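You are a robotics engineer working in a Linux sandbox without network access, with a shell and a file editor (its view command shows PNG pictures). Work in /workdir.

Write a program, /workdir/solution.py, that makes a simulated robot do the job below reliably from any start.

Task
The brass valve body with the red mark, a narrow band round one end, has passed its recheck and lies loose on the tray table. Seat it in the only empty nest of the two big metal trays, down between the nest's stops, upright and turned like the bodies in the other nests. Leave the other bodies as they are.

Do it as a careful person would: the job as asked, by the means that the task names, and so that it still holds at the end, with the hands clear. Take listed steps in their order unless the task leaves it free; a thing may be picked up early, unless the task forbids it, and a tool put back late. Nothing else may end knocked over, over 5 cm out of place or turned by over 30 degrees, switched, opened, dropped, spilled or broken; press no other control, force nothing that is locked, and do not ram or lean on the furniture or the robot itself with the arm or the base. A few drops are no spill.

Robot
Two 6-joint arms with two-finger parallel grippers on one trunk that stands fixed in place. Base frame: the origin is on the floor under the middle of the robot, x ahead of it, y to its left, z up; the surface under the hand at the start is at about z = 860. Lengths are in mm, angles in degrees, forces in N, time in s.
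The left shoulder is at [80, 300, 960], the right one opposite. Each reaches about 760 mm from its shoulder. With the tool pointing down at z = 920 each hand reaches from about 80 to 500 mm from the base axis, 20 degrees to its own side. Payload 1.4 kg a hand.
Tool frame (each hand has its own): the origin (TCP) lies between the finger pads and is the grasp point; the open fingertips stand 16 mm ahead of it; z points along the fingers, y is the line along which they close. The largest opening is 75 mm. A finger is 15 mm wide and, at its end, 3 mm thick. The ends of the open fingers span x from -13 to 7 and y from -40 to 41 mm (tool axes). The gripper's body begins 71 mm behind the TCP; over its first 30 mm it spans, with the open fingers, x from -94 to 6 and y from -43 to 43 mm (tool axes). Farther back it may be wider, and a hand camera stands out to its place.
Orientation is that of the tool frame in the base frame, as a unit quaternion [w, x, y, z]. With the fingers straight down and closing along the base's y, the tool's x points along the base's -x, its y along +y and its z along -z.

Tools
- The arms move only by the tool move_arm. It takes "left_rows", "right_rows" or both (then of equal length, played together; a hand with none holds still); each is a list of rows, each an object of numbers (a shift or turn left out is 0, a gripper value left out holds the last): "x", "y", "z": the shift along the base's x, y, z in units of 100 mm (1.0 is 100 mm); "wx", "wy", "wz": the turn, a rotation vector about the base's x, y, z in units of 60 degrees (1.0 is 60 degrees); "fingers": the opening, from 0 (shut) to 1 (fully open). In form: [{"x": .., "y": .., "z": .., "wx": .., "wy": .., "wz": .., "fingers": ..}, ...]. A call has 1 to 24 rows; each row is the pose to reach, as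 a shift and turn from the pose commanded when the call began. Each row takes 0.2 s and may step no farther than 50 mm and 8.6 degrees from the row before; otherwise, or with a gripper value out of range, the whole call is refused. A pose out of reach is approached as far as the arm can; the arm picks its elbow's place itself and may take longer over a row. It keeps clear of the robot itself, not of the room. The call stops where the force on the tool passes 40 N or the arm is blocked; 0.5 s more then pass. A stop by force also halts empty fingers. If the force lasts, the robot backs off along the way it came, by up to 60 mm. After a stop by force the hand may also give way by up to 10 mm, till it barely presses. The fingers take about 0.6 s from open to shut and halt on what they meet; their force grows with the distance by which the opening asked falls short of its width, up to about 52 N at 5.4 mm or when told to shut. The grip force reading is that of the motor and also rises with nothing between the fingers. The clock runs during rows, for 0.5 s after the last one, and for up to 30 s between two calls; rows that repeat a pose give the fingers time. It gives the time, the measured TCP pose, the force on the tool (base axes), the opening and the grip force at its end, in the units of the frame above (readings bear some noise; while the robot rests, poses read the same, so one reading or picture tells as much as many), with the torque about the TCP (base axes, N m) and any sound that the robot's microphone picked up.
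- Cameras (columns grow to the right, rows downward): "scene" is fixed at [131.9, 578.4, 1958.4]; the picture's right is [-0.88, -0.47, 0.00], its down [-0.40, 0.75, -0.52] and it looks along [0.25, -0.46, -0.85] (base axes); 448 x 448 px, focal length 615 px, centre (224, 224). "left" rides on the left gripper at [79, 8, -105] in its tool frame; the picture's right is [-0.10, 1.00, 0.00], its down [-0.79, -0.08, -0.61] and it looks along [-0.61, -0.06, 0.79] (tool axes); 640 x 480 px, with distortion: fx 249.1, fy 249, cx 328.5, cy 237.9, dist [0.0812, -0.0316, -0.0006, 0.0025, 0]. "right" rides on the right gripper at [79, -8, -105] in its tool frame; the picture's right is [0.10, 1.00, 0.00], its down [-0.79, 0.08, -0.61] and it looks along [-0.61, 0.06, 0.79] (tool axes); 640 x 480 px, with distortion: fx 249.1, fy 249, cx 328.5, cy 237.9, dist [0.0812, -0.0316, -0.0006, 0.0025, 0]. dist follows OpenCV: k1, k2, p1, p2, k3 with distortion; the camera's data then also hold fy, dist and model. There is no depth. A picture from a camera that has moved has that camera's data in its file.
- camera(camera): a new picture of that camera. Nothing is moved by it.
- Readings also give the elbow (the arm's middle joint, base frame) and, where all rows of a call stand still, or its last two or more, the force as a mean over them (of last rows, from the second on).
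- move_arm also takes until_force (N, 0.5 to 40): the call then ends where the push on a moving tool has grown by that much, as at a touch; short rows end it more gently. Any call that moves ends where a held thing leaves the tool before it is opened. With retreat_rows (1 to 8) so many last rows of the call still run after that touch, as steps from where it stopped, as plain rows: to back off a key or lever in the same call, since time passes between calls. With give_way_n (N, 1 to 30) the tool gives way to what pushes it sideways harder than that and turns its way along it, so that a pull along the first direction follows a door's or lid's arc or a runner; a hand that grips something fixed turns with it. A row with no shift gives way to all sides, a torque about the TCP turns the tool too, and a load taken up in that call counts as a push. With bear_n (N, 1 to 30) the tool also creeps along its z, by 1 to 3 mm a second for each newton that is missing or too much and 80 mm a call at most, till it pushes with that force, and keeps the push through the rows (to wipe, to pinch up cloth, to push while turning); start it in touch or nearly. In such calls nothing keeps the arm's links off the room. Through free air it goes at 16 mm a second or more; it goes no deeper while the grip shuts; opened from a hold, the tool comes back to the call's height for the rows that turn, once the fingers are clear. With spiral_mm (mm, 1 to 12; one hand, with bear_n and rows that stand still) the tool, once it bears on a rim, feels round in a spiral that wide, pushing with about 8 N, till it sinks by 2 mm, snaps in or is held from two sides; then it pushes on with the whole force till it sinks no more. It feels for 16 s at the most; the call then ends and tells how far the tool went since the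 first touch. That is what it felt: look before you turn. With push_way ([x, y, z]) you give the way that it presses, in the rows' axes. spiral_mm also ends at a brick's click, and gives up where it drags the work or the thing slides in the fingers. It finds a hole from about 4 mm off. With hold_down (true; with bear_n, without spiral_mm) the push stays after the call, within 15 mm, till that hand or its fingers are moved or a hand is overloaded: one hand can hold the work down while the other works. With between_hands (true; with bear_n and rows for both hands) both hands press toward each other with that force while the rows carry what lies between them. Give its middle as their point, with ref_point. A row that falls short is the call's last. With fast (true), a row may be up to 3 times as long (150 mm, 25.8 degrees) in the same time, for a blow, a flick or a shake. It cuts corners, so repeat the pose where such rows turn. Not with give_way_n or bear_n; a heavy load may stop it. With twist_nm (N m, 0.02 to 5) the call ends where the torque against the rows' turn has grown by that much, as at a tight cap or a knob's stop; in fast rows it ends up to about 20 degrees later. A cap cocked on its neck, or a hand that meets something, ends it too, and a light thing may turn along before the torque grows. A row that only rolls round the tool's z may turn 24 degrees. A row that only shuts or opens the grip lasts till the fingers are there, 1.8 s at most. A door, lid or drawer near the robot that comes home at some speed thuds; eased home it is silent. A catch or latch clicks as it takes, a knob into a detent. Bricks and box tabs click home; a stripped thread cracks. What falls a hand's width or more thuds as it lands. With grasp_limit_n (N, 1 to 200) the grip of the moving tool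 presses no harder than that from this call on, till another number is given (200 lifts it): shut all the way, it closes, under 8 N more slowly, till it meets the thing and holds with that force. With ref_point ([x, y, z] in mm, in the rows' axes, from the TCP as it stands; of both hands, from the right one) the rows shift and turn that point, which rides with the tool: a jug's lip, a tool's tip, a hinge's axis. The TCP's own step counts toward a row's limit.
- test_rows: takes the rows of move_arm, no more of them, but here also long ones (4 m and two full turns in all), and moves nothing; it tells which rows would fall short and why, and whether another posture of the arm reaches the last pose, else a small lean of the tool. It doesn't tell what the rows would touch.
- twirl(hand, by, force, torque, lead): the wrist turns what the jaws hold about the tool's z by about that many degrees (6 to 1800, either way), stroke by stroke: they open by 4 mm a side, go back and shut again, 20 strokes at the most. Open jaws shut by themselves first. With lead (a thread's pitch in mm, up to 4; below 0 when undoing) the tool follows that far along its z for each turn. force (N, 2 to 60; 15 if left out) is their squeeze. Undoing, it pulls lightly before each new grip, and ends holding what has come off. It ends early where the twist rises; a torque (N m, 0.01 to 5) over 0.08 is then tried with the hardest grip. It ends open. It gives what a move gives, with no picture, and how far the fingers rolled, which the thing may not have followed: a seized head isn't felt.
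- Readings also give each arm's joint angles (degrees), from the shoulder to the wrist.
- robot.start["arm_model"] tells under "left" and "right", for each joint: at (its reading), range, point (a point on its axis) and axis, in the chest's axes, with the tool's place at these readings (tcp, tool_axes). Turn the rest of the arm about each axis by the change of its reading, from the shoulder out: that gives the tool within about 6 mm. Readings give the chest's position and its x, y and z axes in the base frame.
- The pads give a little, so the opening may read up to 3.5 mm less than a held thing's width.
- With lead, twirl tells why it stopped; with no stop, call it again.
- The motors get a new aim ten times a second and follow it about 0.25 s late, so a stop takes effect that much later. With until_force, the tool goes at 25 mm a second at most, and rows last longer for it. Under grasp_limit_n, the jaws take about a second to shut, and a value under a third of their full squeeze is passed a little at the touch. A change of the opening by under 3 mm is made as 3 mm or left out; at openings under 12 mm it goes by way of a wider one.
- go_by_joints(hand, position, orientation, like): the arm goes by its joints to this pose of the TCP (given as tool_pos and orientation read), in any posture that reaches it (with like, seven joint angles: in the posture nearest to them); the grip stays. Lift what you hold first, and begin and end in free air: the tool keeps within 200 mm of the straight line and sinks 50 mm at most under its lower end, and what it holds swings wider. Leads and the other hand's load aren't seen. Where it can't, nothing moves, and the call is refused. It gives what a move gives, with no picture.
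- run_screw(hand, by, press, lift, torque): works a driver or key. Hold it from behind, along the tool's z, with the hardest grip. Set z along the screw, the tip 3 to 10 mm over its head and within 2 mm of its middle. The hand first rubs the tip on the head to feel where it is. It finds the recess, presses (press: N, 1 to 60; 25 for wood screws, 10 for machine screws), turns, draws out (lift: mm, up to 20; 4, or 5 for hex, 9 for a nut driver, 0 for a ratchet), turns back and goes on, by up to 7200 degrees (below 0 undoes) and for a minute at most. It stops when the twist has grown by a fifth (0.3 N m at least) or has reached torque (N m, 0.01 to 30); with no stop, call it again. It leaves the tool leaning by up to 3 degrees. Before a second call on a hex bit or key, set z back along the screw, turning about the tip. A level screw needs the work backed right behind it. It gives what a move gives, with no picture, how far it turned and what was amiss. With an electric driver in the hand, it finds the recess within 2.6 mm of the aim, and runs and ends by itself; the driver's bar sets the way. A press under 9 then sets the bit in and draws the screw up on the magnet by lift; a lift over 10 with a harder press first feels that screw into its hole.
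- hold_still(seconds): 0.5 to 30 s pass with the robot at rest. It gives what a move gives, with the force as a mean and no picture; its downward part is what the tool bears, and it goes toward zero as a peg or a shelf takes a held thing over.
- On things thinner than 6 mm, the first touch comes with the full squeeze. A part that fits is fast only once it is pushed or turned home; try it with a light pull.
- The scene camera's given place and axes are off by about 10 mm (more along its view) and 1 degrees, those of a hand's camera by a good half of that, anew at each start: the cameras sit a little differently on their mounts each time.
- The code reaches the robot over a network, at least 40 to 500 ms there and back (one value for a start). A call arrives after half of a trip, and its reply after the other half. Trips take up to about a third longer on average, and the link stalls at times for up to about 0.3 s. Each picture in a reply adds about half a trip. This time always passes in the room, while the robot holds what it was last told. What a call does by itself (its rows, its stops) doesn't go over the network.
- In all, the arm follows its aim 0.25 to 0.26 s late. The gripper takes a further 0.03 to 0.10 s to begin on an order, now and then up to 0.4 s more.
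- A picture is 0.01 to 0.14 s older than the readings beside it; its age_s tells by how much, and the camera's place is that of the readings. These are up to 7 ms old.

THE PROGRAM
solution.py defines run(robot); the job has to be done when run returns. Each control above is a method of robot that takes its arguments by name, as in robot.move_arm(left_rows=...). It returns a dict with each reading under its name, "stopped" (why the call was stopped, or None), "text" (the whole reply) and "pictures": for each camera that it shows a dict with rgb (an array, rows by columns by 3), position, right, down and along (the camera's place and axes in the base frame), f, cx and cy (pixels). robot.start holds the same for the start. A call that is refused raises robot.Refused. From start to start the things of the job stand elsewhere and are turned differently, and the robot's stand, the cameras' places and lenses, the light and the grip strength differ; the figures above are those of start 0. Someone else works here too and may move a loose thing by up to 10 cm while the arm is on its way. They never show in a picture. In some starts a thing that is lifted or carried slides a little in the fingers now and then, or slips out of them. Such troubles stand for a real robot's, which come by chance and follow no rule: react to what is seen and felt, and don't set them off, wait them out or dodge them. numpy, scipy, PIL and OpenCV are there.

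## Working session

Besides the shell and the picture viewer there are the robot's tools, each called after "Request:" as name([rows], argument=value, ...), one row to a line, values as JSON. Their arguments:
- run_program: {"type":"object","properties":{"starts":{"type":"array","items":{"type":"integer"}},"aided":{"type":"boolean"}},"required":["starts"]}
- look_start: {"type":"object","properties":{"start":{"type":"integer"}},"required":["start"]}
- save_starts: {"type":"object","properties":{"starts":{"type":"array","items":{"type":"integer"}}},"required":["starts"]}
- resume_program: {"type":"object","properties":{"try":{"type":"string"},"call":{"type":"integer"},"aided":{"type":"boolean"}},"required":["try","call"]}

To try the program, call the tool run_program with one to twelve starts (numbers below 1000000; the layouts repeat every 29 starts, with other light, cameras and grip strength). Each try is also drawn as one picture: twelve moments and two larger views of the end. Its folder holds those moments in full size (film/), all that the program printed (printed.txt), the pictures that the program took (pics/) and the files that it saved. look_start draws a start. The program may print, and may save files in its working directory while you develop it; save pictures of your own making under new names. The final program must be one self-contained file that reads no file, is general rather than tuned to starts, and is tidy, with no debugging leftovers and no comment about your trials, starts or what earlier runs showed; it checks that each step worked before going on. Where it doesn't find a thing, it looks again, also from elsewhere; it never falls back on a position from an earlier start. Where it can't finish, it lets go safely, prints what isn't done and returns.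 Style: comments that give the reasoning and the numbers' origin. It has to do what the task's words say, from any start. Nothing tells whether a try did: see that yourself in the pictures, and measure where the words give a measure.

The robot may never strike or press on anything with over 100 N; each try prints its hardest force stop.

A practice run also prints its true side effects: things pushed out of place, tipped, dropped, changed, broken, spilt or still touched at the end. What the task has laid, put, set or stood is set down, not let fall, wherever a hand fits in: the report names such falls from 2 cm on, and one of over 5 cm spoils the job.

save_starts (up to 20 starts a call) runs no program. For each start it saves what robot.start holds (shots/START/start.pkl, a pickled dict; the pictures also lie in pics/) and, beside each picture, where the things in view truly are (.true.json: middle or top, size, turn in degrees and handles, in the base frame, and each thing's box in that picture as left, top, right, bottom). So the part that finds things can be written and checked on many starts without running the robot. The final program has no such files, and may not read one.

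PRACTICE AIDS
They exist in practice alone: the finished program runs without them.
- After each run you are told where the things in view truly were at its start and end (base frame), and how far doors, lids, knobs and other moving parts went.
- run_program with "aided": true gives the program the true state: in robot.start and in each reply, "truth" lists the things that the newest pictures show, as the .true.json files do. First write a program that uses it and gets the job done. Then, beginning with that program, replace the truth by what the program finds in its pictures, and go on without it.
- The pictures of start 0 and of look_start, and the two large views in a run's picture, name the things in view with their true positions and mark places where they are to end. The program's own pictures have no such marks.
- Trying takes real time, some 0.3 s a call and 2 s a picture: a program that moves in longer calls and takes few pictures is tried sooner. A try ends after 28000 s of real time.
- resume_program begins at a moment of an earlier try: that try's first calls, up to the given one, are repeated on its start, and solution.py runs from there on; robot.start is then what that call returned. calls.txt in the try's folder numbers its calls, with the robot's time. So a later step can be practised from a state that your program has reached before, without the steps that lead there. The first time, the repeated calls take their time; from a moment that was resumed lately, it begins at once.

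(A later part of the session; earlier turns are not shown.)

```bash
cd /workdir; ls; wc -l src/*.py dev/*.py; cat dev/build.sh; cat src/a_vision.py
```

```text
__pycache__
dev
pics
runs
shots
solution.py
src
start0
   626 src/a_vision.py
   206 src/b_arm.py
   503 src/c_job.py
   100 dev/calbody.py
    31 dev/calfinger.py
    80 dev/caltray.py
    17 dev/evalset.py
    40 dev/exlib.py
    45 dev/explore1.py
    31 dev/explore2.py
    54 dev/kin.py
    18 dev/lib.py
    15 dev/mkset.py
    10 dev/mont.py
    23 dev/ov.py
    23 dev/probe.py
    14 dev/show_ports.py
     9 dev/showset.py
    12 dev/t1.py
    23 dev/t10.py
    16 dev/t11.py
     5 dev/t12.py
    16 dev/t13.py
    12 dev/t14.py
    15 dev/t15.py
     9 dev/t16.py
    21 dev/t2.py
    13 dev/t3.py
    13 dev/t4.py
    26 dev/t5.py
    17 dev/t6.py
    10 dev/t7.py
     9 dev/t8.py
    13 dev/t9.py
    15 dev/test_nest.py
    16 dev/test_scene.py
    20 dev/var1.py
   179 dev/vis.py
    62 dev/wrap.py
  2367 total
#!/bin/sh
cd /workdir; cat src/a_vision.py src/b_arm.py src/c_job.py > solution.py
[ "$1" = final ] || cat dev/wrap.py >> solution.py
python3 -m py_compile solution.py
"""Seat the red-marked brass valve body in the empty nest of the trays.

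The nest lies too far out for a hand that points straight down, so the body is
taken by its upright port with a leaning hand.  Where no single grip serves both
the body's place and the nest, the body is first set down nearer and turned.
The arms' readings are off by degrees, so every grip and every set-down is aimed
by fitting models of the body and the nests to the hand camera's pictures.

Lengths are in mm and poses are 4x4 matrices.  The body's frame has its origin
under the upright port, on the surface that the body rests on, x toward the red
band and the branch along -y.  A nest's frame is that of a body seated in it.
"""
from collections import namedtuple

import cv2
import numpy as np
from numpy.linalg import inv, norm
from scipy.ndimage import map_coordinates, maximum_filter
from scipy.optimize import least_squares
from scipy.spatial import ConvexHull
from scipy.spatial.transform import Rotation

TABLE_Z = 860.0          # from the robot's description
TRAY_Z = TABLE_Z + 20.0  # the trays' top
# Sizes of the body and the trays, measured in calibrated close-up pictures.
BODY_TOP = 50.6          # the upright port's rim
TUBE_Z = 11.3            # the axis of the run and the branch
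STOP_TOP = 8.0           # the stops leave about 5 mm round a seated body
PITCH = np.array([70.0, -44.55])  # nests lie at PITCH * (i, j), with i + j even
NEIGHBOURS = PITCH * np.array([(1, 1), (1, -1), (-1, 1), (-1, -1), (0, 2), (0, -2)])
TRAY_MARGIN = 55.0       # from the front row of nests to the tray's edge
TABLE_MARGIN = 400.0     # and to the table's edge, with 50 mm for the scene camera's error


# ---------------------------------------------------------------- poses

def pose(R, p):
    R, p = np.asarray(R, float), np.asarray(p, float)
    T = np.zeros(np.broadcast_shapes(R.shape[:-2], p.shape[:-1]) + (4, 4))
    T[..., :3, :3], T[..., :3, 3], T[..., 3, 3] = R, p, 1
    return T


def euler(order, *angles):
    """Rotation matrices from angles in degrees, broadcast against each other."""
    a = np.stack(np.broadcast_arrays(*angles), -1).astype(float)
    R = Rotation.from_euler(order, a.reshape(-1, len(order)), degrees=True)
    return R.as_matrix().reshape(a.shape[:-1] + (3, 3))


def shift(x=0.0, y=0.0, z=0.0):
    return pose(np.eye(3), [x, y, z])


def upright(p, yaw):
    return pose(euler("Z", yaw), p)


def yaw_of(T):
    return np.degrees(np.arctan2(T[1, 0] - T[0, 1], T[0, 0] + T[1, 1]))


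def tilt_of(T):
    return np.degrees(np.arccos(np.clip(T[2, 2], -1, 1)))


def apply(T, X):
    return np.asarray(X, float) @ np.swapaxes(T[..., :3, :3], -1, -2) + (
        T[:3, 3] if T.ndim == 2 else T[..., None, :3, 3])


def nudge(d):
    """The pose of a shift (mm) and a rotation vector (degrees) in one 6-vector."""
    return pose(Rotation.from_rotvec(d[..., 3:], degrees=True).as_matrix(), d[..., :3])


def offset(A, B):
    """The 6-vector d with A @ nudge(d) == B."""
    D = inv(A) @ B
    return np.r_[D[:3, 3], Rotation.from_matrix(D[:3, :3]).as_rotvec(degrees=True)]


def near(A, B, mm, degrees):
    d = offset(A, B)
    return norm(d[:3]) < mm and norm(d[3:]) < degrees


# ---------------------------------------------------------------- models

# What a surface looks like.  Each face of a steel stop counts on from STEEL.
NOTHING, THREAD, CASTING, BORE, BAND, END_FACE, HAND, STEEL = range(8)
EDGE_STEP = 2.0  # spacing of the points along a model's edges


class Round:
    """A frustum from s[0] to s[1] along an axis; its far end may show a bore."""

    def __init__(self, origin, axis, s, r, kind, bore=0.0):
        self.origin, self.axis = np.array(origin, float), np.array(axis, float)
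        self.s, self.r, self.kind, self.bore = s, np.broadcast_to(r, 2), kind, bore
        u = np.cross(self.axis, [1, 0, 0] if axis[2] else [0, 0, 1])
        a = np.linspace(0, 2 * np.pi, int(66 / EDGE_STEP), endpoint=False)
        out = np.outer(np.cos(a), u) + np.outer(np.sin(a), np.cross(self.axis, u))
        rings = list(zip(self.s, self.r)) + ([(s[1], bore)] if bore else [])
        self.points = np.vstack([self.origin + at * self.axis + radius * out for at, radius in rings])
        self.tangents = np.tile(np.cross(self.axis, out), (len(rings), 1))

    def hit(self, eye, rays):
        (s0, s1), (r0, r1) = self.s, self.r
        taper = (r1 - r0) / (s1 - s0)
        eye_s, ray_s = (eye - self.origin) @ self.axis, rays @ self.axis
        eye_r = eye - self.origin - eye_s * self.axis
        ray_r = rays - ray_s[:, None] * self.axis
        radius = r0 + taper * (eye_s - s0)
        a = (ray_r ** 2).sum(1) - (taper * ray_s) ** 2
        b = ray_r @ eye_r - taper * ray_s * radius
        kind = np.full(len(rays), self.kind)
        with np.errstate(all="ignore"):
            t = (-b - np.sqrt(b * b - a * (eye_r @ eye_r - radius ** 2))) / a
            s = eye_s + t * ray_s
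            t = np.where((s >= s0) & (s <= s1) & (t > 0), t, np.inf)
            if not s0 <= eye_s <= s1:
                end = int(eye_s > s1)
                t_end = (self.s[end] - eye_s) / ray_s
                r_end = norm(eye_r + t_end[:, None] * ray_r, axis=1)
                on_end = (r_end <= self.r[end]) & (t_end > 0) & (t_end < t)
                t = np.where(on_end, t_end, t)
                if end and self.bore:
                    kind[on_end] = np.where(r_end[on_end] < self.bore, BORE, END_FACE)
        return t, kind

    def edges(self, eye):
        """The rims and, for a cylinder, the two lines where the sight grazes it."""
        if self.r[0] != self.r[1]:
            return self.points, self.tangents
        out = eye - self.origin - (eye - self.origin) @ self.axis * self.axis
        cos = min(self.r[0] / norm(out), 1.0)
        out, side = out / norm(out), np.cross(self.axis, out / norm(out))
        line = self.origin + np.outer(np.arange(self.s[0] + 1, self.s[1], EDGE_STEP), self.axis)
        limbs = [line + self.r[0] * (cos * out + k * np.sqrt(1 - cos ** 2) * side) for k in (-1, 1)]
        return (np.vstack([self.points] + limbs),
                np.vstack([self.tangents, np.tile(self.axis, (2 * len(line), 1))]))


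class Convex:
    """The convex hull of some corners."""

    def __init__(self, corners, kind):
        self.planes = np.unique(ConvexHull(corners).equations.round(6), axis=0)
        self.kind = kind

    def hit(self, eye, rays):
        slope = rays @ self.planes[:, :3].T
        with np.errstate(all="ignore"):
            t = -(self.planes[:, :3] @ eye + self.planes[:, 3]) / slope
        enter = np.where(slope < 0, t, -np.inf)
        first, leave = enter.max(1), np.where(slope >= 0, t, np.inf).min(1)
        kind = self.kind + enter.argmax(1) * (self.kind == STEEL)
        return np.where((first < leave) & (first > 0), first, np.inf), kind


def along_lines(lines, step):
    """Points and tangents along straight pieces given by their two ends."""
    points, tangents = [], []
    for a, b in np.array(lines, float):
        n = max(1, round(norm(b - a) / step))
        points.append(a + np.outer((np.arange(n) + 0.5) / n, b - a))
        tangents.append(np.tile((b - a) / norm(b - a), (n, 1)))
    return np.vstack(points), np.vstack(tangents)


class Prism(Convex):
    """An upright prism over a convex outline."""

    def __init__(self, outline, z, kind):
        low, high = (np.c_[outline, np.full(len(outline), level)] for level in z)
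        super().__init__(np.vstack([low, high]), kind)
        self.lines = along_lines([*zip(low, np.roll(low, 1, 0)), *zip(high, np.roll(high, 1, 0)),
                                  *zip(low, high)], EDGE_STEP)

    def edges(self, eye):
        return self.lines


def body_model():
    """Three like threaded tubes, and the upright port with its hexagon."""
    parts = []
    hub, foot, up = (0, 0, TUBE_Z), (0, 0, 0), (0, 0, 1)
    for axis in ((1, 0, 0), (-1, 0, 0), (0, -1, 0)):
        parts += [Round(hub, axis, (0, 21.4), 10.5, CASTING),
                  Round(hub, axis, (21.4, 25), 10.5, THREAD),
                  Round(hub, axis, (25, 36.3), 11.25, THREAD),
                  Round(hub, axis, (36.3, 38), (11.25, 10), THREAD, bore=6.9)]
    corners = np.radians(np.arange(30, 360, 60))
    return parts + [Round(foot, up, (3, 27.3), 12.5, CASTING),
                    Prism(15.8 * np.c_[np.cos(corners), np.sin(corners)], (27.3, 34.9), CASTING),
                    Round(foot, up, (34.9, 39.3), 11.8, THREAD),
                    Round(foot, up, (39.3, 48.8), 14, THREAD),
                    Round(foot, up, (48.8, BODY_TOP), (14, 11.8), THREAD, bore=10.15)]


PLAIN_BODY = body_model()
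RED_BAND = Round((0, 0, TUBE_Z), (1, 0, 0), (25, 28.8), 11.7, BAND)
MARKED_BODY = PLAIN_BODY + [RED_BAND]
# A nest is a bar behind the run and a wedge on each side of the branch.
WEDGE = np.array([(16.5, -16.5), (28.5, -16.5), (28.5, -19), (19, -27.5), (16.5, -27.5)])
STOPS = [Prism(outline, (0, STOP_TOP), STEEL)
         for outline in (np.array([(-20, 17), (20, 17), (20, 21), (-20, 21)]), WEDGE, WEDGE * [-1, 1])]
FULL_NEST = PLAIN_BODY + STOPS
BODY_MIDDLE = np.array([0, 0, 20.0])

# A model with its pose; a ball of this radius round BODY_MIDDLE holds all of it.
Thing = namedtuple("Thing", "parts pose radius", defaults=[48.0])


def placed(T, things):
    return [thing._replace(pose=T @ thing.pose) for thing in things]


def hand_model(opening):
    """The fingers and the gripper in the tool frame, a little too big, to mask them out."""
    face = np.array([(7, 18), (-9, 16), (-16, 7), (-96, -71), (7, -71)])
    thickness = 7 + (18 - face[:, 1]) * 0.3
    fingers = [Convex(np.vstack([np.c_[face[:, 0], side * (opening / 2 - 2 + k * thickness), face[:, 1]]
                                 for k in (0, 1)]), HAND) for side in (-1, 1)]
    gripper = Convex([(x, y, z) for x in (-96, 12) for y in (-55, 55) for z in (-200, -58)], HAND)
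    return Thing(fingers + [gripper], np.eye(4), np.inf)


def cast(things, rays):
    """Depth and kind of what each ray from the camera meets first."""
    depth, kind = np.full(len(rays), np.inf), np.full(len(rays), NOTHING)
    unit = rays / norm(rays, axis=1)[:, None]
    for thing in things:
        middle = apply(thing.pose, BODY_MIDDLE)
        close = np.nonzero(middle @ middle - (unit @ middle) ** 2 < thing.radius ** 2)[0]
        eye, local = inv(thing.pose)[:3, 3], rays[close] @ thing.pose[:3, :3]
        for part in thing.parts if len(close) else ():
            t, k = part.hit(eye, local)
            first = t < depth[close]
            depth[close[first]], kind[close[first]] = t[first], k[first]
    return depth, kind


# ---------------------------------------------------------------- pictures

class View:
    """A picture with its camera and the colour cues drawn from it."""

    def __init__(self, picture):
        axes = np.array([picture["right"], picture["down"], picture["along"]]).T
        self.pose = pose(Rotation.from_matrix(axes).as_matrix(), picture["position"])
        self.focal = np.array([picture["f"], picture.get("fy", picture["f"])])
        self.centre = np.array([picture["cx"], picture["cy"]]) - 0.5
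        self.distortion = np.array(picture.get("dist", np.zeros(5)), float)
        rgb = cv2.GaussianBlur(np.asarray(picture["rgb"], np.float32), (0, 0), 0.6) + 8
        self.size = np.array(rgb.shape[1::-1])
        self.light = rgb.mean(2)
        r, g, b = np.moveaxis(rgb * self.white_balance(rgb), 2, 0)
        # Ratios tell what a pixel is, whatever the light: on grey steel both are 0, log(g/b)
        # is 0.3 on threads and 0.6 on the casting, and log(r/g) is over 0.6 on the band.
        self.yellow, self.red = np.log(g / b), np.log(r / g)
        self.brass = np.clip(np.maximum(self.yellow - 0.07, self.red - 0.3) / 0.12, 0, 1)
        # Differences mix linearly across a blurred edge, so they tell where it lies.
        self.yellow_step, self.red_step = g - b, r - g

    def white_balance(self, rgb):
        """Gains that make the bare table and trays grey."""
        grid = np.stack(np.meshgrid(np.arange(300, 800, 6), np.arange(-400, 250, 6), TABLE_Z), -1)
        uv = self.project(apply(inv(self.pose), grid.reshape(-1, 3)))
        u, v = uv[self.shows(uv)].astype(int).T
        pixels = rgb[v, u] if len(u) > 300 else rgb[::5, ::5].reshape(-1, 3)
        ratios = np.log(pixels[:, [1]] / pixels)[pixels.mean(1) >= np.percentile(pixels.mean(1), 30)]
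        # Brass is yellower than any bare surface, so the bluer part of the sample is bare.
        bare = ratios[ratios[:, 2] <= np.percentile(ratios[:, 2], 25) + 0.08]
        return np.exp(np.median(bare, 0)).astype(np.float32)

    def project(self, X):
        z = np.maximum(X[..., 2], 1e-3)
        x, y = np.clip(X[..., 0] / z, -1.6, 1.6), np.clip(X[..., 1] / z, -1.6, 1.6)
        k1, k2, p1, p2, k3 = self.distortion
        r2 = np.minimum(x * x + y * y, 3.0)
        gain = 1 + r2 * (k1 + r2 * (k2 + r2 * k3))
        return self.centre + self.focal * np.stack(
            [x * gain + 2 * p1 * x * y + p2 * (r2 + 2 * x * x),
             y * gain + p1 * (r2 + 2 * y * y) + 2 * p2 * x * y], -1)

    def rays(self, uv):
        X = np.c_[(uv - self.centre) / self.focal, np.ones(len(uv))]
        for _ in range(8):
            X[:, :2] += (uv - self.project(X)) / self.focal
        return X

    def shows(self, uv, margin=1):
        return ((uv > margin) & (uv < self.size - 1 - margin)).all(-1)

    def sample(self, image, uv):
        return map_coordinates(image, [uv[..., 1], uv[..., 0]], order=1, mode="nearest")

    def image_normals(self, X, tangents):
        uv = self.project(X)
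        along = self.project(X + 0.1 * tangents) - uv
        return uv, np.c_[along[:, 1], -along[:, 0]] / (norm(along, axis=1)[:, None] + 1e-9)

    def slopes(self, image, uv, normals, radius):
        """The image's slope across edge points, at half-pixel steps out to radius."""
        across = np.arange(-radius - 1, radius + 1.01, 0.5)[:, None, None] * normals[:, None, None]
< truncated lines 361-396 >
...nds == END_FACE).any(0) & ~(kinds == BORE).any(0)
    keep = ((kinds[0] != kinds[1]) & (abs(depth.min(0) - X[:, 2]) < 1.2)
            & ~vague & ~(kinds == HAND).any(0))
    return apply(inv(T), X[keep]), uv[keep], normals[keep], kinds[:, keep]


def match_edges(view, uv, normals, kinds, radius):
    """Search across each edge point in the cue that tells its two sides apart."""
    def rise(flags):
        return np.sign(np.diff(flags.astype(int), axis=0)).T

    yellowness = 2 * (kinds == CASTING) + (kinds == THREAD)
    # The divisors are the slopes, in grey levels a pixel, of a faint but clear edge.
    slopes = view.slopes(view.yellow_step, uv, normals, radius) * rise(yellowness) / 6
    light = view.slopes(view.light, uv, normals, radius)
    red = view.slopes(view.red_step, uv, normals, radius)
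    steel = ((kinds >= STEEL) | (kinds == NOTHING)).all(0)
    # Steel is brighter or darker than the tray by what it mirrors, and its edges lie close
    # together: it counts only once the brass has brought the model near.
    slopes[steel] = abs(light[steel]) / 10 * (radius <= 3)
    for kind, cue in ((BORE, -light / 15), (BAND, red / 9)):
        touches = (kinds == kind).any(0)
        slopes[touches] = (cue * rise(kinds == kind))[touches]
    return (*strongest(slopes, radius), steel)


def solve_step(view, T, X, normals, found, weights, radius, prior, spread):
    """Move T so that the points X meet their edges; outliers count little."""
    uv = view.project(apply(T, X))
    J = np.stack([((view.project(apply(T @ nudge(d), X)) - uv) * normals).sum(1) * 100
                  for d in np.eye(6) / 100], 1)
    # Neighbouring edge points err together, so the prior is weighed against groups of ten.
    pull, back, d = 10 / np.asarray(spread, float) ** 2, offset(T, prior), np.zeros(6)
    for _ in range(6):
        w = weights / (1 + ((found - J @ d) / (radius / 4)) ** 2) * 4 / radius
        d = np.linalg.solve((J.T * w) @ J + np.diag(pull), (J.T * w) @ found + pull * back)
    return T @ nudge(d), (weights > 0) & (abs(found - J @ d) < 1.0)


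# support: the share of the brass edges that were met; steel: that of the first thing's stops.
Fit = namedtuple("Fit", "pose support steel")


def fit_edges(view, T, things, others, radii, spread=(15, 15, 15, 8, 8, 8)):
    """Refine T, the pose of things in the camera, searching ever closer to their edges."""
    prior = T
    for radius in radii:
        X, uv, normals, kinds = visible_edges(view, T, things, others)
        if len(X) < 30:
            return Fit(T, 0.0, 0.0)
        found, weights, steel = match_edges(view, uv, normals, kinds, radius)
        # The stops are exact, while each seated body lies a little its own way.
        T, met = solve_step(view, T, X, normals, found, weights * (1 + 2 * steel), radius, prior, spread)
    own = steel & (abs(X[:, :2]) < 30).all(1)
    return Fit(T, met[~steel].sum() / max((~steel).sum(), 30), met[own].sum() / max(own.sum(), 10))


def fit_mask(view, T, things, others, spread, ground=None):
    """Bring T roughly into place by a random search that lays the model's brass on the picture's.

    Bare points are taken on the plane that the things stand on, where ground(points) holds.
    """
    rng = np.random.default_rng(0)
    spread, prior = np.asarray(spread, float), T
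    step = 3 if len(things) == 1 else 6
    grid = np.stack(np.meshgrid(*(np.arange(2, n, step) for n in view.size)), -1)
    rays = view.rays(grid.reshape(-1, 2).astype(float))
    for blur, scale in ((4, 1.0), (2, 0.4)):
        depth, kind = cast(placed(T, things), rays)
        hidden = cast(others, rays)[0] < np.minimum(depth, 1e6)
        brass = (kind != NOTHING) & (kind < HAND)
        mask, box = brass.reshape(grid.shape[:2]).astype(np.uint8), np.ones((7, 7))
        use = (cv2.dilate(mask, box) != cv2.erode(mask, box)).ravel() & ~hidden
        to_ground = (T[:3, 3] @ T[:3, 2]) / (rays @ T[:3, 2] - 1e-9)
        depth = np.where(brass, depth, to_ground)
        X = apply(inv(T), rays * depth[:, None])
        use &= brass | ((depth > 0) & (ground(X) if ground else norm(X, axis=1) < 200))
        if use.sum() < 30:
            return T
        X, label = X[use], np.where(brass[use], 1.0, -1.0)
        image = 2 * view.brass - 1
        covered = cv2.resize((hidden & ~brass).reshape(mask.shape).astype(np.uint8), None, fx=step, fy=step)
        image[:covered.shape[0], :covered.shape[1]] *= 1 - covered[:image.shape[0], :image.shape[1]]
        image = cv2.GaussianBlur(image, (0, 0), blur)
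        mean, cov = np.zeros(6), np.diag((spread * scale) ** 2)
        for _ in range(14):
            tries = rng.multivariate_normal(mean, cov, 250)
            uv = view.project(apply(T @ nudge(tries), X))
            u, v = np.moveaxis(np.clip(uv + 0.5, 0, view.size - 1).astype(int), -1, 0)
            score = (image[v, u] * view.shows(uv) * label).mean(1)
            score -= 0.004 * (((tries + offset(prior, T)) / spread) ** 2).sum(1)
            best = tries[np.argsort(-score)[:25]]
            mean, cov = best.mean(0), 0.6 * np.cov(best.T) + 0.3 * cov
        T = T @ nudge(mean)
    return T


def overlap(view, T, thing, others):
    """How well the outline of a body at T covers the brass round about it: 1 at best."""
    middle = apply(T, BODY_MIDDLE)
    span = np.linspace(-55, 55, 45)
    uv = view.project(middle + np.stack(np.meshgrid(span, span, 0), -1).reshape(-1, 3))
    uv = uv[view.shows(uv)]
    rays, brass = view.rays(uv), view.sample(view.brass, uv)
    own, other = cast(placed(T, [thing]), rays)[0], cast(others, rays)[0]
    return brass[own < other].sum() / ((own < other).sum() + brass[np.isinf(own) & np.isinf(other)].sum() + 1)


def band_share(view, T, others):
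    """The share of red where the band of a body at T should show; None if too little of it does."""
    ring = view.project(apply(T, RED_BAND.points))
    grid = np.stack(np.meshgrid(*np.linspace(ring.min(0) - 2, ring.max(0) + 2, 40).T), -1)
    uv = grid.reshape(-1, 2)
    band = (cast([Thing(MARKED_BODY, T)] + others, view.rays(uv))[1] == BAND) & view.shows(uv)
    # Slivers are left out: blur or a small misfit would wipe out their colour.
    band = cv2.erode(band.reshape(40, 40).astype(np.uint8), np.ones((3, 3))) > 0
    return (view.sample(view.red, grid[band]) > 0.45).mean() if band.sum() >= 60 else None


# ---------------------------------------------------------------- searching

def body_candidates(view, camera, places, count):
    """The upright poses, at the given places, that look most like a body standing free."""
    ends = np.array([(38, 0, TUBE_Z), (-38, 0, TUBE_Z), (0, -38, TUBE_Z), (0, 0, BODY_TOP)])
    hub = np.array([0, 0, TUBE_Z])
    solid = np.vstack([hub + k * (ends - hub) for k in (0.4, 0.6, 0.8)])
    free = np.array([(r * np.cos(a), r * np.sin(a), TUBE_Z)
                     for r, n in ((27, 16), (36, 16), (52, 12)) for a in np.arange(n) * 2 * np.pi / n])
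    to_camera = inv(camera)

    def brass_at(X):
        uv = view.project(X)
        return np.where(view.shows(uv), view.sample(view.brass, uv), 0.4)

    def score(T):
        T = to_camera @ T
        inside, outside = apply(T, solid), apply(T, free)
        # A free point counts unless the sight to it passes through the body.
        sight = outside / norm(outside, axis=-1, keepdims=True)
        core = np.concatenate([inside, apply(T, np.vstack([hub + 0.95 * (ends - hub), hub]))], 1)
        miss = (core ** 2).sum(-1)[:, None] - (sight @ core.transpose(0, 2, 1)) ** 2
        clear = miss.min(-1) > 16.0 ** 2
        bare = (brass_at(outside) * clear).sum(1) / np.maximum(clear.sum(1), 1)
        return brass_at(inside).mean(1) - 1.5 * bare

    column = brass_at(apply(to_camera, places[:, None] + [(0, 0, z) for z in (12, 26, 40)])).mean(1)
    ring = brass_at(apply(to_camera, places[:, None] + 1.3 * free[-12:])).mean(1)
    likely = np.argsort(ring - column)[:300]
    places = places[likely[column[likely] > 0.5]]
    if not len(places):
        return []
    poses = upright(places[:, None], np.arange(0, 360, 12.0)).reshape(-1, 4, 4)
    scores, best = score(poses), []
    while len(best) < count and scores.max() > 0.4:
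        best.append(poses[scores.argmax()])
        scores[(norm(poses[:, :2, 3] - best[-1][:2, 3], axis=1) < 25)
               & (poses[:, :3, 0] @ best[-1][:3, 0] > 0.75)] = -1
    return best


def find_ports(view):
    """Where the upright ports of the seated bodies are: a dark brown disc in a bright rim."""
    xs, ys = np.arange(400, 1150, 2.0), np.arange(-750, 600, 2.0)
    grid = np.stack(np.meshgrid(xs, ys, TRAY_Z + BODY_TOP), -1)[:, :, 0]
    uv = view.project(apply(inv(view.pose), grid))
    r = np.hypot(*np.mgrid[-7:8, -7:8]) * 2
    disc, rim = (m / m.sum() for m in (r < 7, (r > 10.5) & (r < 14)))
    brown = cv2.filter2D(view.sample(view.yellow + view.red, uv), -1, disc - rim)
    dark = cv2.filter2D(view.sample(np.log(view.light), uv), -1, rim - disc)
    score = np.sqrt(np.maximum(brown, 0) * np.maximum(dark, 0)) * view.shows(uv, 3)
    score *= cv2.filter2D(view.sample(view.brass, uv), -1, disc + rim) > 0.8
    peaks = (score == maximum_filter(score, 21)) & (score > max(0.2, 0.45 * score.max()))
    return grid[peaks][:, :2]


def pattern_yaw(view, ports):
    """How the rows of nests run: by the steps between ports, and by where the bodies' runs point."""
    yaws = np.arange(0, 180, 0.5)
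    pairs = (ports[:, None] - ports).reshape(-1, 2)
    pairs = pairs[abs(norm(pairs, axis=1) - 86) < 12]
    turned = NEIGHBOURS @ euler("Z", yaws)[:, :2, :2].transpose(0, 2, 1)
    spacing = np.exp(-((turned[:, :, None] - pairs) ** 2).sum(-1) / 32).sum((1, 2)) / max(len(pairs), 1)
    nests = upright(np.c_[ports, np.full(len(ports), TRAY_Z)][:, None], yaws)

    def brass(points):
        uv = view.project(apply(inv(view.pose) @ nests, [(x, y, TUBE_Z + 5) for x, y in points]))
        return view.sample(view.brass, uv).mean((0, 2))

    runs = brass([(-30, 0), (-22, 0), (30, 0), (22, 0)])
    gaps = brass([(-25, 25), (25, 25), (-25, -25), (25, -25)])
    return yaws[(spacing + runs - gaps).argmax()]


def stops_showing(view, nests):
    """For poses of a nest: how much more the light changes at its three stops than on its floor."""
    edges = np.hypot(*np.gradient(np.log(view.light)))

    def level(xs, ys):
        X = apply(inv(view.pose) @ nests, [(x, y, z) for x in xs for y in ys for z in (1, STOP_TOP)])
        return view.sample(edges, view.project(X)).mean(1) + 0.01

    stops = [level(range(-15, 16, 5), (17, 21))] + [level((18 * k, 24 * k), (-18, -24)) for k in (-1, 1)]
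    # A wedge may hide behind a body, whose edges must not count for more than the bar's.
    return np.cbrt(np.prod(np.minimum(stops, stops[0]), 0)) / level(range(-15, 16, 5), (2, 6))


def floor_is_bare(view, nest):
    """Whether the picture shows a nest's floor where the run would lie, and no brass on it."""
    floor = view.project(apply(inv(view.pose) @ nest, [(x, 5, 8) for x in (-24, -12, 0, 12, 24)]))
    return view.shows(floor).all() and view.sample(view.brass, floor).mean() < 0.6


def nest_candidates(view):
    """Gaps in the pattern of seated bodies that show stops, best first."""
    ports = find_ports(view)
    if len(ports) < 2:
        return []
    yaw = pattern_yaw(view, ports)
    turn = euler("Z", yaw)[:2, :2]
    proposed = (ports[:, None] + NEIGHBOURS @ turn.T).reshape(-1, 2)
    proposed = proposed[norm(proposed[:, None] - ports, axis=2).min(1) > 30]
    slack = np.array([(x, y, 0) for x in range(-4, 5) for y in range(-4, 5)])
    found = []
    while len(proposed):
        same = norm(proposed - proposed[0], axis=1) < 14
        site, proposed = np.r_[proposed[same].mean(0), TRAY_Z], proposed[~same]
        # A gap in a row that holds bodies is likelier than a site beyond the last row.
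        in_row = (abs((ports - site[:2]) @ turn) < [200, 15]).all(1).any()
        for nests in (upright(site + slack, yaw), upright(site + slack, yaw + 180)):
            showing = stops_showing(view, nests)
            nest = nests[showing.argmax()]
            if floor_is_bare(view, nest):
                found.append((np.log(showing.max()) + 0.3 * min(same.sum(), 3) + 0.6 * in_row, nest))
    found.sort(key=lambda item: -item[0])
    return [nest for _, nest in found[:4]]


def filled_sites(view, nest):
    """The sites (i, j) round a nest that show a body and hang together with it."""
    solid = np.array([(x, 0, TUBE_Z) for x in (-26, -16, 0, 16, 26)] + [(0, -18, TUBE_Z), (0, 0, 28)])
    sites, tried = [(0, 0)], {(0, 0)}
    for site in sites:
        for i, j in ((np.array(site) + NEIGHBOURS / PITCH).round().astype(int)).tolist():
            if (i, j) not in tried and max(abs(i), abs(j)) <= 4:
                tried.add((i, j))
                uv = view.project(apply(inv(view.pose) @ nest @ shift(*PITCH * (i, j)), solid))
                shown = view.shows(uv)
                if shown.sum() >= 3 and view.sample(view.brass, uv[shown]).mean() > 0.35:
                    sites.append((i, j))
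    return sites[1:]


def tray_model(sites):
    return [Thing(STOPS, np.eye(4))] + [Thing(FULL_NEST, shift(*PITCH * site)) for site in sites]


# The outline of the open finger at +y as its hand's camera sees it (tool frame), from
# the inner edge's root over the tip to the outer edge's root; measured in pictures.
FINGER_OUTLINE = np.array([
    (-27.5, 37.5, -15.1), (-20.2, 37.5, -3.3), (-13.1, 37.5, 5.9), (-7.2, 37.5, 12.5), (-2, 37.5, 15.2),
    (2.1, 37.5, 15.3), (4.3, 38.7, 16), (4.3, 40.3, 16), (5, 41, 10.7), (5, 42.1, 4.8), (5, 43.5, -4),
    (5, 46.5, -15.7), (5, 51.8, -28.7), (5, 57.3, -41.8)])


def fit_mount(views, mount):
    """Where the camera truly sits on the hand, from the open fingers' dark outline.

    Over several pictures the background averages out while the fingers stay.
    """
    view, light = views[0], np.log(np.mean([v.light for v in views], 0))
    outlines = FINGER_OUTLINE, FINGER_OUTLINE[::-1] * [1, -1, 1]
    X, tangents = along_lines([pair for o in outlines for pair in zip(o, o[1:])], 1.0)
    T = prior = inv(mount)
    normals = view.image_normals(apply(T, X), tangents @ T[:3, :3].T)[1]
    # The camera sits some 5 mm off, more along its view: try all such shifts first.
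    span = np.arange(-9, 9.1, 0.75)
    tries = pose(np.eye(3), np.stack(np.meshgrid(span, span, np.arange(-15, 16, 3.0)), -1).reshape(-1, 3)) @ T
    uv = view.project(apply(tries, X[::3]))
    rise = view.sample(light, uv + 1.5 * normals[::3]) - view.sample(light, uv - 1.5 * normals[::3])
    T = tries[np.clip(rise, -0.3, 0.3).mean(1).argmax()]
    for radius in (4, 3, 2, 2):
        found, weights = strongest(view.slopes(light, view.project(apply(T, X)), normals, radius) / 0.08, radius)
        T, met = solve_step(view, T, X, normals, found, weights, radius, prior, (15, 15, 15, 1.5, 1.5, 1.5))
    return inv(T) if met.mean() > 0.5 else None
```

```bash
cd /workdir; cat src/b_arm.py
```

```text
# ---------------------------------------------------------------- the arms

# Link sizes and joint ranges, from robot.start["arm_model"].  The six angles used here are
# swing, shoulder, the bends of elbow and wrist (0 is straight), wrist yaw and roll.
SHOULDER_OUT = 20.0
LINKS = np.array([263.9, 252.3, 74.0])
WRIST_IN_TOOL = np.array([-44.0, 0, -166.4])
LOWEST = np.array([-140, -88, 0, -74, -88, -118])
HIGHEST = np.array([140, 118, 161, 101, 88, 118])
# Friction makes a moving joint trail its command by about this much, measured by steps to and
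# fro with the wrist 300 mm out.  The shoulder's friction grows with the arm's leverage.
PLAY = np.array([0.14, 0.5, 0.33, 0.35, 0.24, 0.28])
# The joints' stiffness in N mm a degree, from how far they yield under the body's weight.
STIFFNESS = np.array([1400, 1400, 1400, 175, 175, 175])
DOWN = euler("Y", 180)
FULL_OPENING = 75.0


def wrist_at(q):
    """How far out from the swing axis the wrist is, and how far above the shoulder."""
    pitches = np.radians(np.cumsum(q[..., 1:4], -1))
    return SHOULDER_OUT + np.sin(pitches) @ LINKS, np.cos(pitches) @ LINKS


def forward(q):
    """The tool's pose for joint angles, in a frame on the swing axis at the shoulder's height."""
    (out, up), swing = wrist_at(q), np.radians(q[..., 0])
    wrist = np.stack([out * np.cos(swing), out * np.sin(swing), up], -1)
    R = euler("Z", q[..., 0]) @ euler("YXZ", q[..., 1:4].sum(-1), q[..., 4], q[..., 5])
    return pose(R, wrist - R @ WRIST_IN_TOOL)


def joints(T):
    """The inverse of forward, elbow up; out of reach, the elbow's bend is 0."""
    x, y, z = np.moveaxis(T[..., :3, 3] + T[..., :3, :3] @ WRIST_IN_TOOL, -1, 0)
    swing = np.degrees(np.arctan2(y, x))
    R = euler("Z", -swing) @ T[..., :3, :3]
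    pitch = np.arctan2(R[..., 0, 2], R[..., 2, 2]) % (2 * np.pi)
    yaw, roll = np.arcsin(np.clip(-R[..., 1, 2], -1, 1)), np.arctan2(R[..., 1, 0], R[..., 1, 1])
    upper, fore, wrist = LINKS
    out, up = np.hypot(x, y) - SHOULDER_OUT - wrist * np.sin(pitch), z - wrist * np.cos(pitch)
    bend = np.arccos(np.clip((out ** 2 + up ** 2 - upper ** 2 - fore ** 2) / (2 * upper * fore), -1, 1))
    shoulder = np.arctan2(out, up) - np.arctan2(fore * np.sin(bend), upper + fore * np.cos(bend))
    return np.stack([swing, *np.degrees([shoulder, bend, pitch - shoulder - bend, yaw, roll])], -1)


def leaning(p, azimuth, lean):
    """A tool pose with level jaws whose fingers lean from straight down toward an azimuth."""
    return pose(euler("ZY", azimuth, -np.asarray(lean)) @ DOWN, p)


def attitude(T):
    """A tool's azimuth, the slant of its jaws' line, and its lean."""
    return Rotation.from_matrix(T[:3, :3] @ DOWN.T).as_euler("ZXY", degrees=True) * [1, 1, -1]


def glide(A, B, step):
    """Poses from A to B, about step mm apart, that start and end gently and keep a held body level."""
    a, b = np.r_[A[:3, 3], attitude(A)], np.r_[B[:3, 3], attitude(B)]
    count = int(1.5 * max(norm((b - a)[:3]) / step, norm((b - a)[3:]) / min(step / 3, 7))) + 2
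    t = np.arange(1, count + 1)[:, None] / count
    way = a + (3 * t ** 2 - 2 * t ** 3) * (b - a)
    return pose(euler("ZXY", way[:, 3], way[:, 4], -way[:, 5]) @ DOWN, way[:, :3])


class Stuck(Exception):
    """The job cannot go on."""


class Halted(Exception):
    """The robot ended a move early: something was in the way, or the body left the hand."""


# What a hand camera saw: the joint readings, the thing's pose in the camera, the height of
# the level surface under it, and how far (degrees) the fitted tilt can be trusted.
Sighting = namedtuple("Sighting", "q pose level doubt")


class Arm:
    """One arm.  Its methods take and give true poses, as far as its calibration knows them."""

    def __init__(self, robot, side):
        self.robot, self.side = robot, side
        start = robot.start
        swing, shoulder = np.array(start["arm_model"][side]["point"][:2]) + start["chest position"]
        self.base = shift(swing[0], swing[1], shoulder[2])
        self.bias = np.zeros(6)   # true joint angles less their readings
        self.drift = np.zeros(6)  # what the commands must add, beyond play and load
        self.load = 0.0           # the weight that the commands allow for, in N
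        self.sightings, self.finger_views = [], []
        self.take(start)
        self.command = self.q
        self.given_mount = self.mount = inv(self.base @ forward(self.q)) @ View(start["pictures"][side]).pose

    def take(self, reply):
        w, x, y, z = reply[self.side + "_orientation"]
        read = pose(Rotation.from_quat([x, y, z, w]).as_matrix(), reply[self.side + "_tool_pos"])
        self.q = joints(inv(self.base) @ read)
        self.opening = reply[self.side + "_gripper_width"]

    def tool(self):
        return self.base @ forward(self.q + self.bias)

    def camera(self):
        return self.tool() @ self.mount

    def strain(self, T):
        """0 for tool poses well inside the joints' ranges, 1 near their ends, infinite beyond."""
        T = inv(self.base) @ T
        true = joints(T)
        room = np.minimum(true - self.bias - LOWEST, HIGHEST - true + self.bias)
        # Near a straight elbow, a few millimetres of reach take many degrees.
        room[..., 2] = np.minimum(room[..., 2], true[..., 2]) / 2
        # The robot won't bring the camera nearer to its own shoulder than about 100 mm.
        fits = (room > 7).all(-1) & (norm((T @ self.given_mount)[..., :2, 3], axis=-1) > 130)
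        return np.where(fits, (np.maximum(25 - room, 0) ** 2).sum(-1) / 18 ** 2, np.inf)

    def send(self, commands, **fingers):
        """Play joint commands as rows, within the robot's limits of 24 rows, 50 mm and 8.6 degrees."""
        rows = [self.command]
        for q in commands:
            d = offset(forward(rows[-1]), forward(q))
            rows += list(np.linspace(rows[-1], q, int(max(norm(d[:3]) / 45, norm(d[3:]) / 8)) + 2)[1:])
        for first in range(1, len(rows), 20):
            begin, part = forward(self.command), np.array(rows[first:first + 20])
            T = forward(part)
            turns = Rotation.from_matrix(T[:, :3, :3] @ begin[:3, :3].T).as_rotvec(degrees=True)
            values = np.c_[(T[:, :3, 3] - begin[:3, 3]) / 100, turns / 60].tolist()
            reply = self.robot.move_arm(**{self.side + "_rows": [
                dict(zip(("x", "y", "z", "wx", "wy", "wz"), row), **fingers) for row in values]})
            self.take(reply)
            self.command = part[-1]
            if reply["stopped"]:
                self.command = self.q
                raise Halted(reply["stopped"])
            if any("out of reach" in name for name in reply):
                self.command = self.q + self.lead(self.q)
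                raise Halted("a pose was out of reach")

    def lead(self, q):
        """How far the commands must lie ahead of the angles q to hold the load there."""
        rise = (forward(q + 0.01 * np.eye(6))[:, 2, 3] - forward(q)[2, 3]) / np.radians(0.01)
        return self.drift + self.load * rise / STIFFNESS

    def move(self, target, step=25, free=True):
        """Go straight to target, leading each joint by its play; a free move also learns the drift."""
        way = joints(inv(self.base) @ glide(self.tool(), target, step)) - self.bias
        way = np.clip(way, LOWEST + 3, HIGHEST - 3)
        play, commands = self.command - self.q - self.lead(self.q), []
        for q, change in zip(way, np.diff(way, axis=0, prepend=[self.q])):
            # The play is crossed within the first tenth of a degree or so of a joint's travel.
            most = PLAY * [1, wrist_at(q)[0] / 300, 1, 1, 1, 1]
            play = np.clip(play + 12 * change, -most, most)
            commands.append(q + self.lead(q) + play)
        self.send(commands)
        if free:
            learnt = np.where(abs(play) > 0.99 * most, 0.5 * (way[-1] - self.q), 0)
            self.drift = np.clip(self.drift + learnt, -2, 2)

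    def settle(self, target, step=25, mm=2.5):
        """Move, then correct by the readings what friction has left."""
        for _ in range(4):
            self.move(target, step)
            if near(self.tool(), target, mm, 1.5):
                return

    def bear(self, load):
        """Take up or hand over a weight on the spot.  A plain lift would drag the soft arm sideways."""
        self.load = load
        self.send(np.linspace(self.command, self.q + self.lead(self.q), 4)[1:])

    def set_fingers(self, share):
        self.send([self.command] * 2, fingers=share)

    def look(self):
        """A picture with the calibrated camera pose, and the hand as it stands in that picture."""
        view = View(self.robot.camera(camera=self.side)["pictures"][self.side])
        self.q = joints(inv(self.base) @ view.pose @ inv(self.given_mount))
        if self.opening > FULL_OPENING - 1 and len(self.finger_views) < 6:
            self.finger_views.append(view)
            mount = fit_mount(self.finger_views, self.given_mount)
            self.mount = self.mount if mount is None else mount
        view.pose = self.camera()
        return view, placed(inv(self.mount), [hand_model(self.opening)])

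    def seen(self, sighting, bias=None):
        """Where a sighted thing is."""
        bias = self.bias if bias is None else bias
        return self.base @ forward(sighting.q + bias) @ self.mount @ sighting.pose

    def calibrate(self, T, level, doubt):
        """Note a thing seen at T in the camera, and refit the joints' offsets so that all lie level."""
        self.sightings.append(Sighting(self.q, T, level, doubt))

        def misfit(bias):
            # The offsets are about 2 degrees.  They drift with posture, so old sightings fade.
            errors = [bias / 2]
            for age, sighting in enumerate(self.sightings[:-13:-1]):
                T = self.seen(sighting, bias)
                errors.append(np.r_[np.degrees(T[:2, 2]) / sighting.doubt, T[2, 3] - sighting.level] / (1 + age / 3))
            return np.concatenate(errors)

        self.bias = least_squares(misfit, self.bias, loss="soft_l1", f_scale=3).x
        return self.sightings[-1]
```

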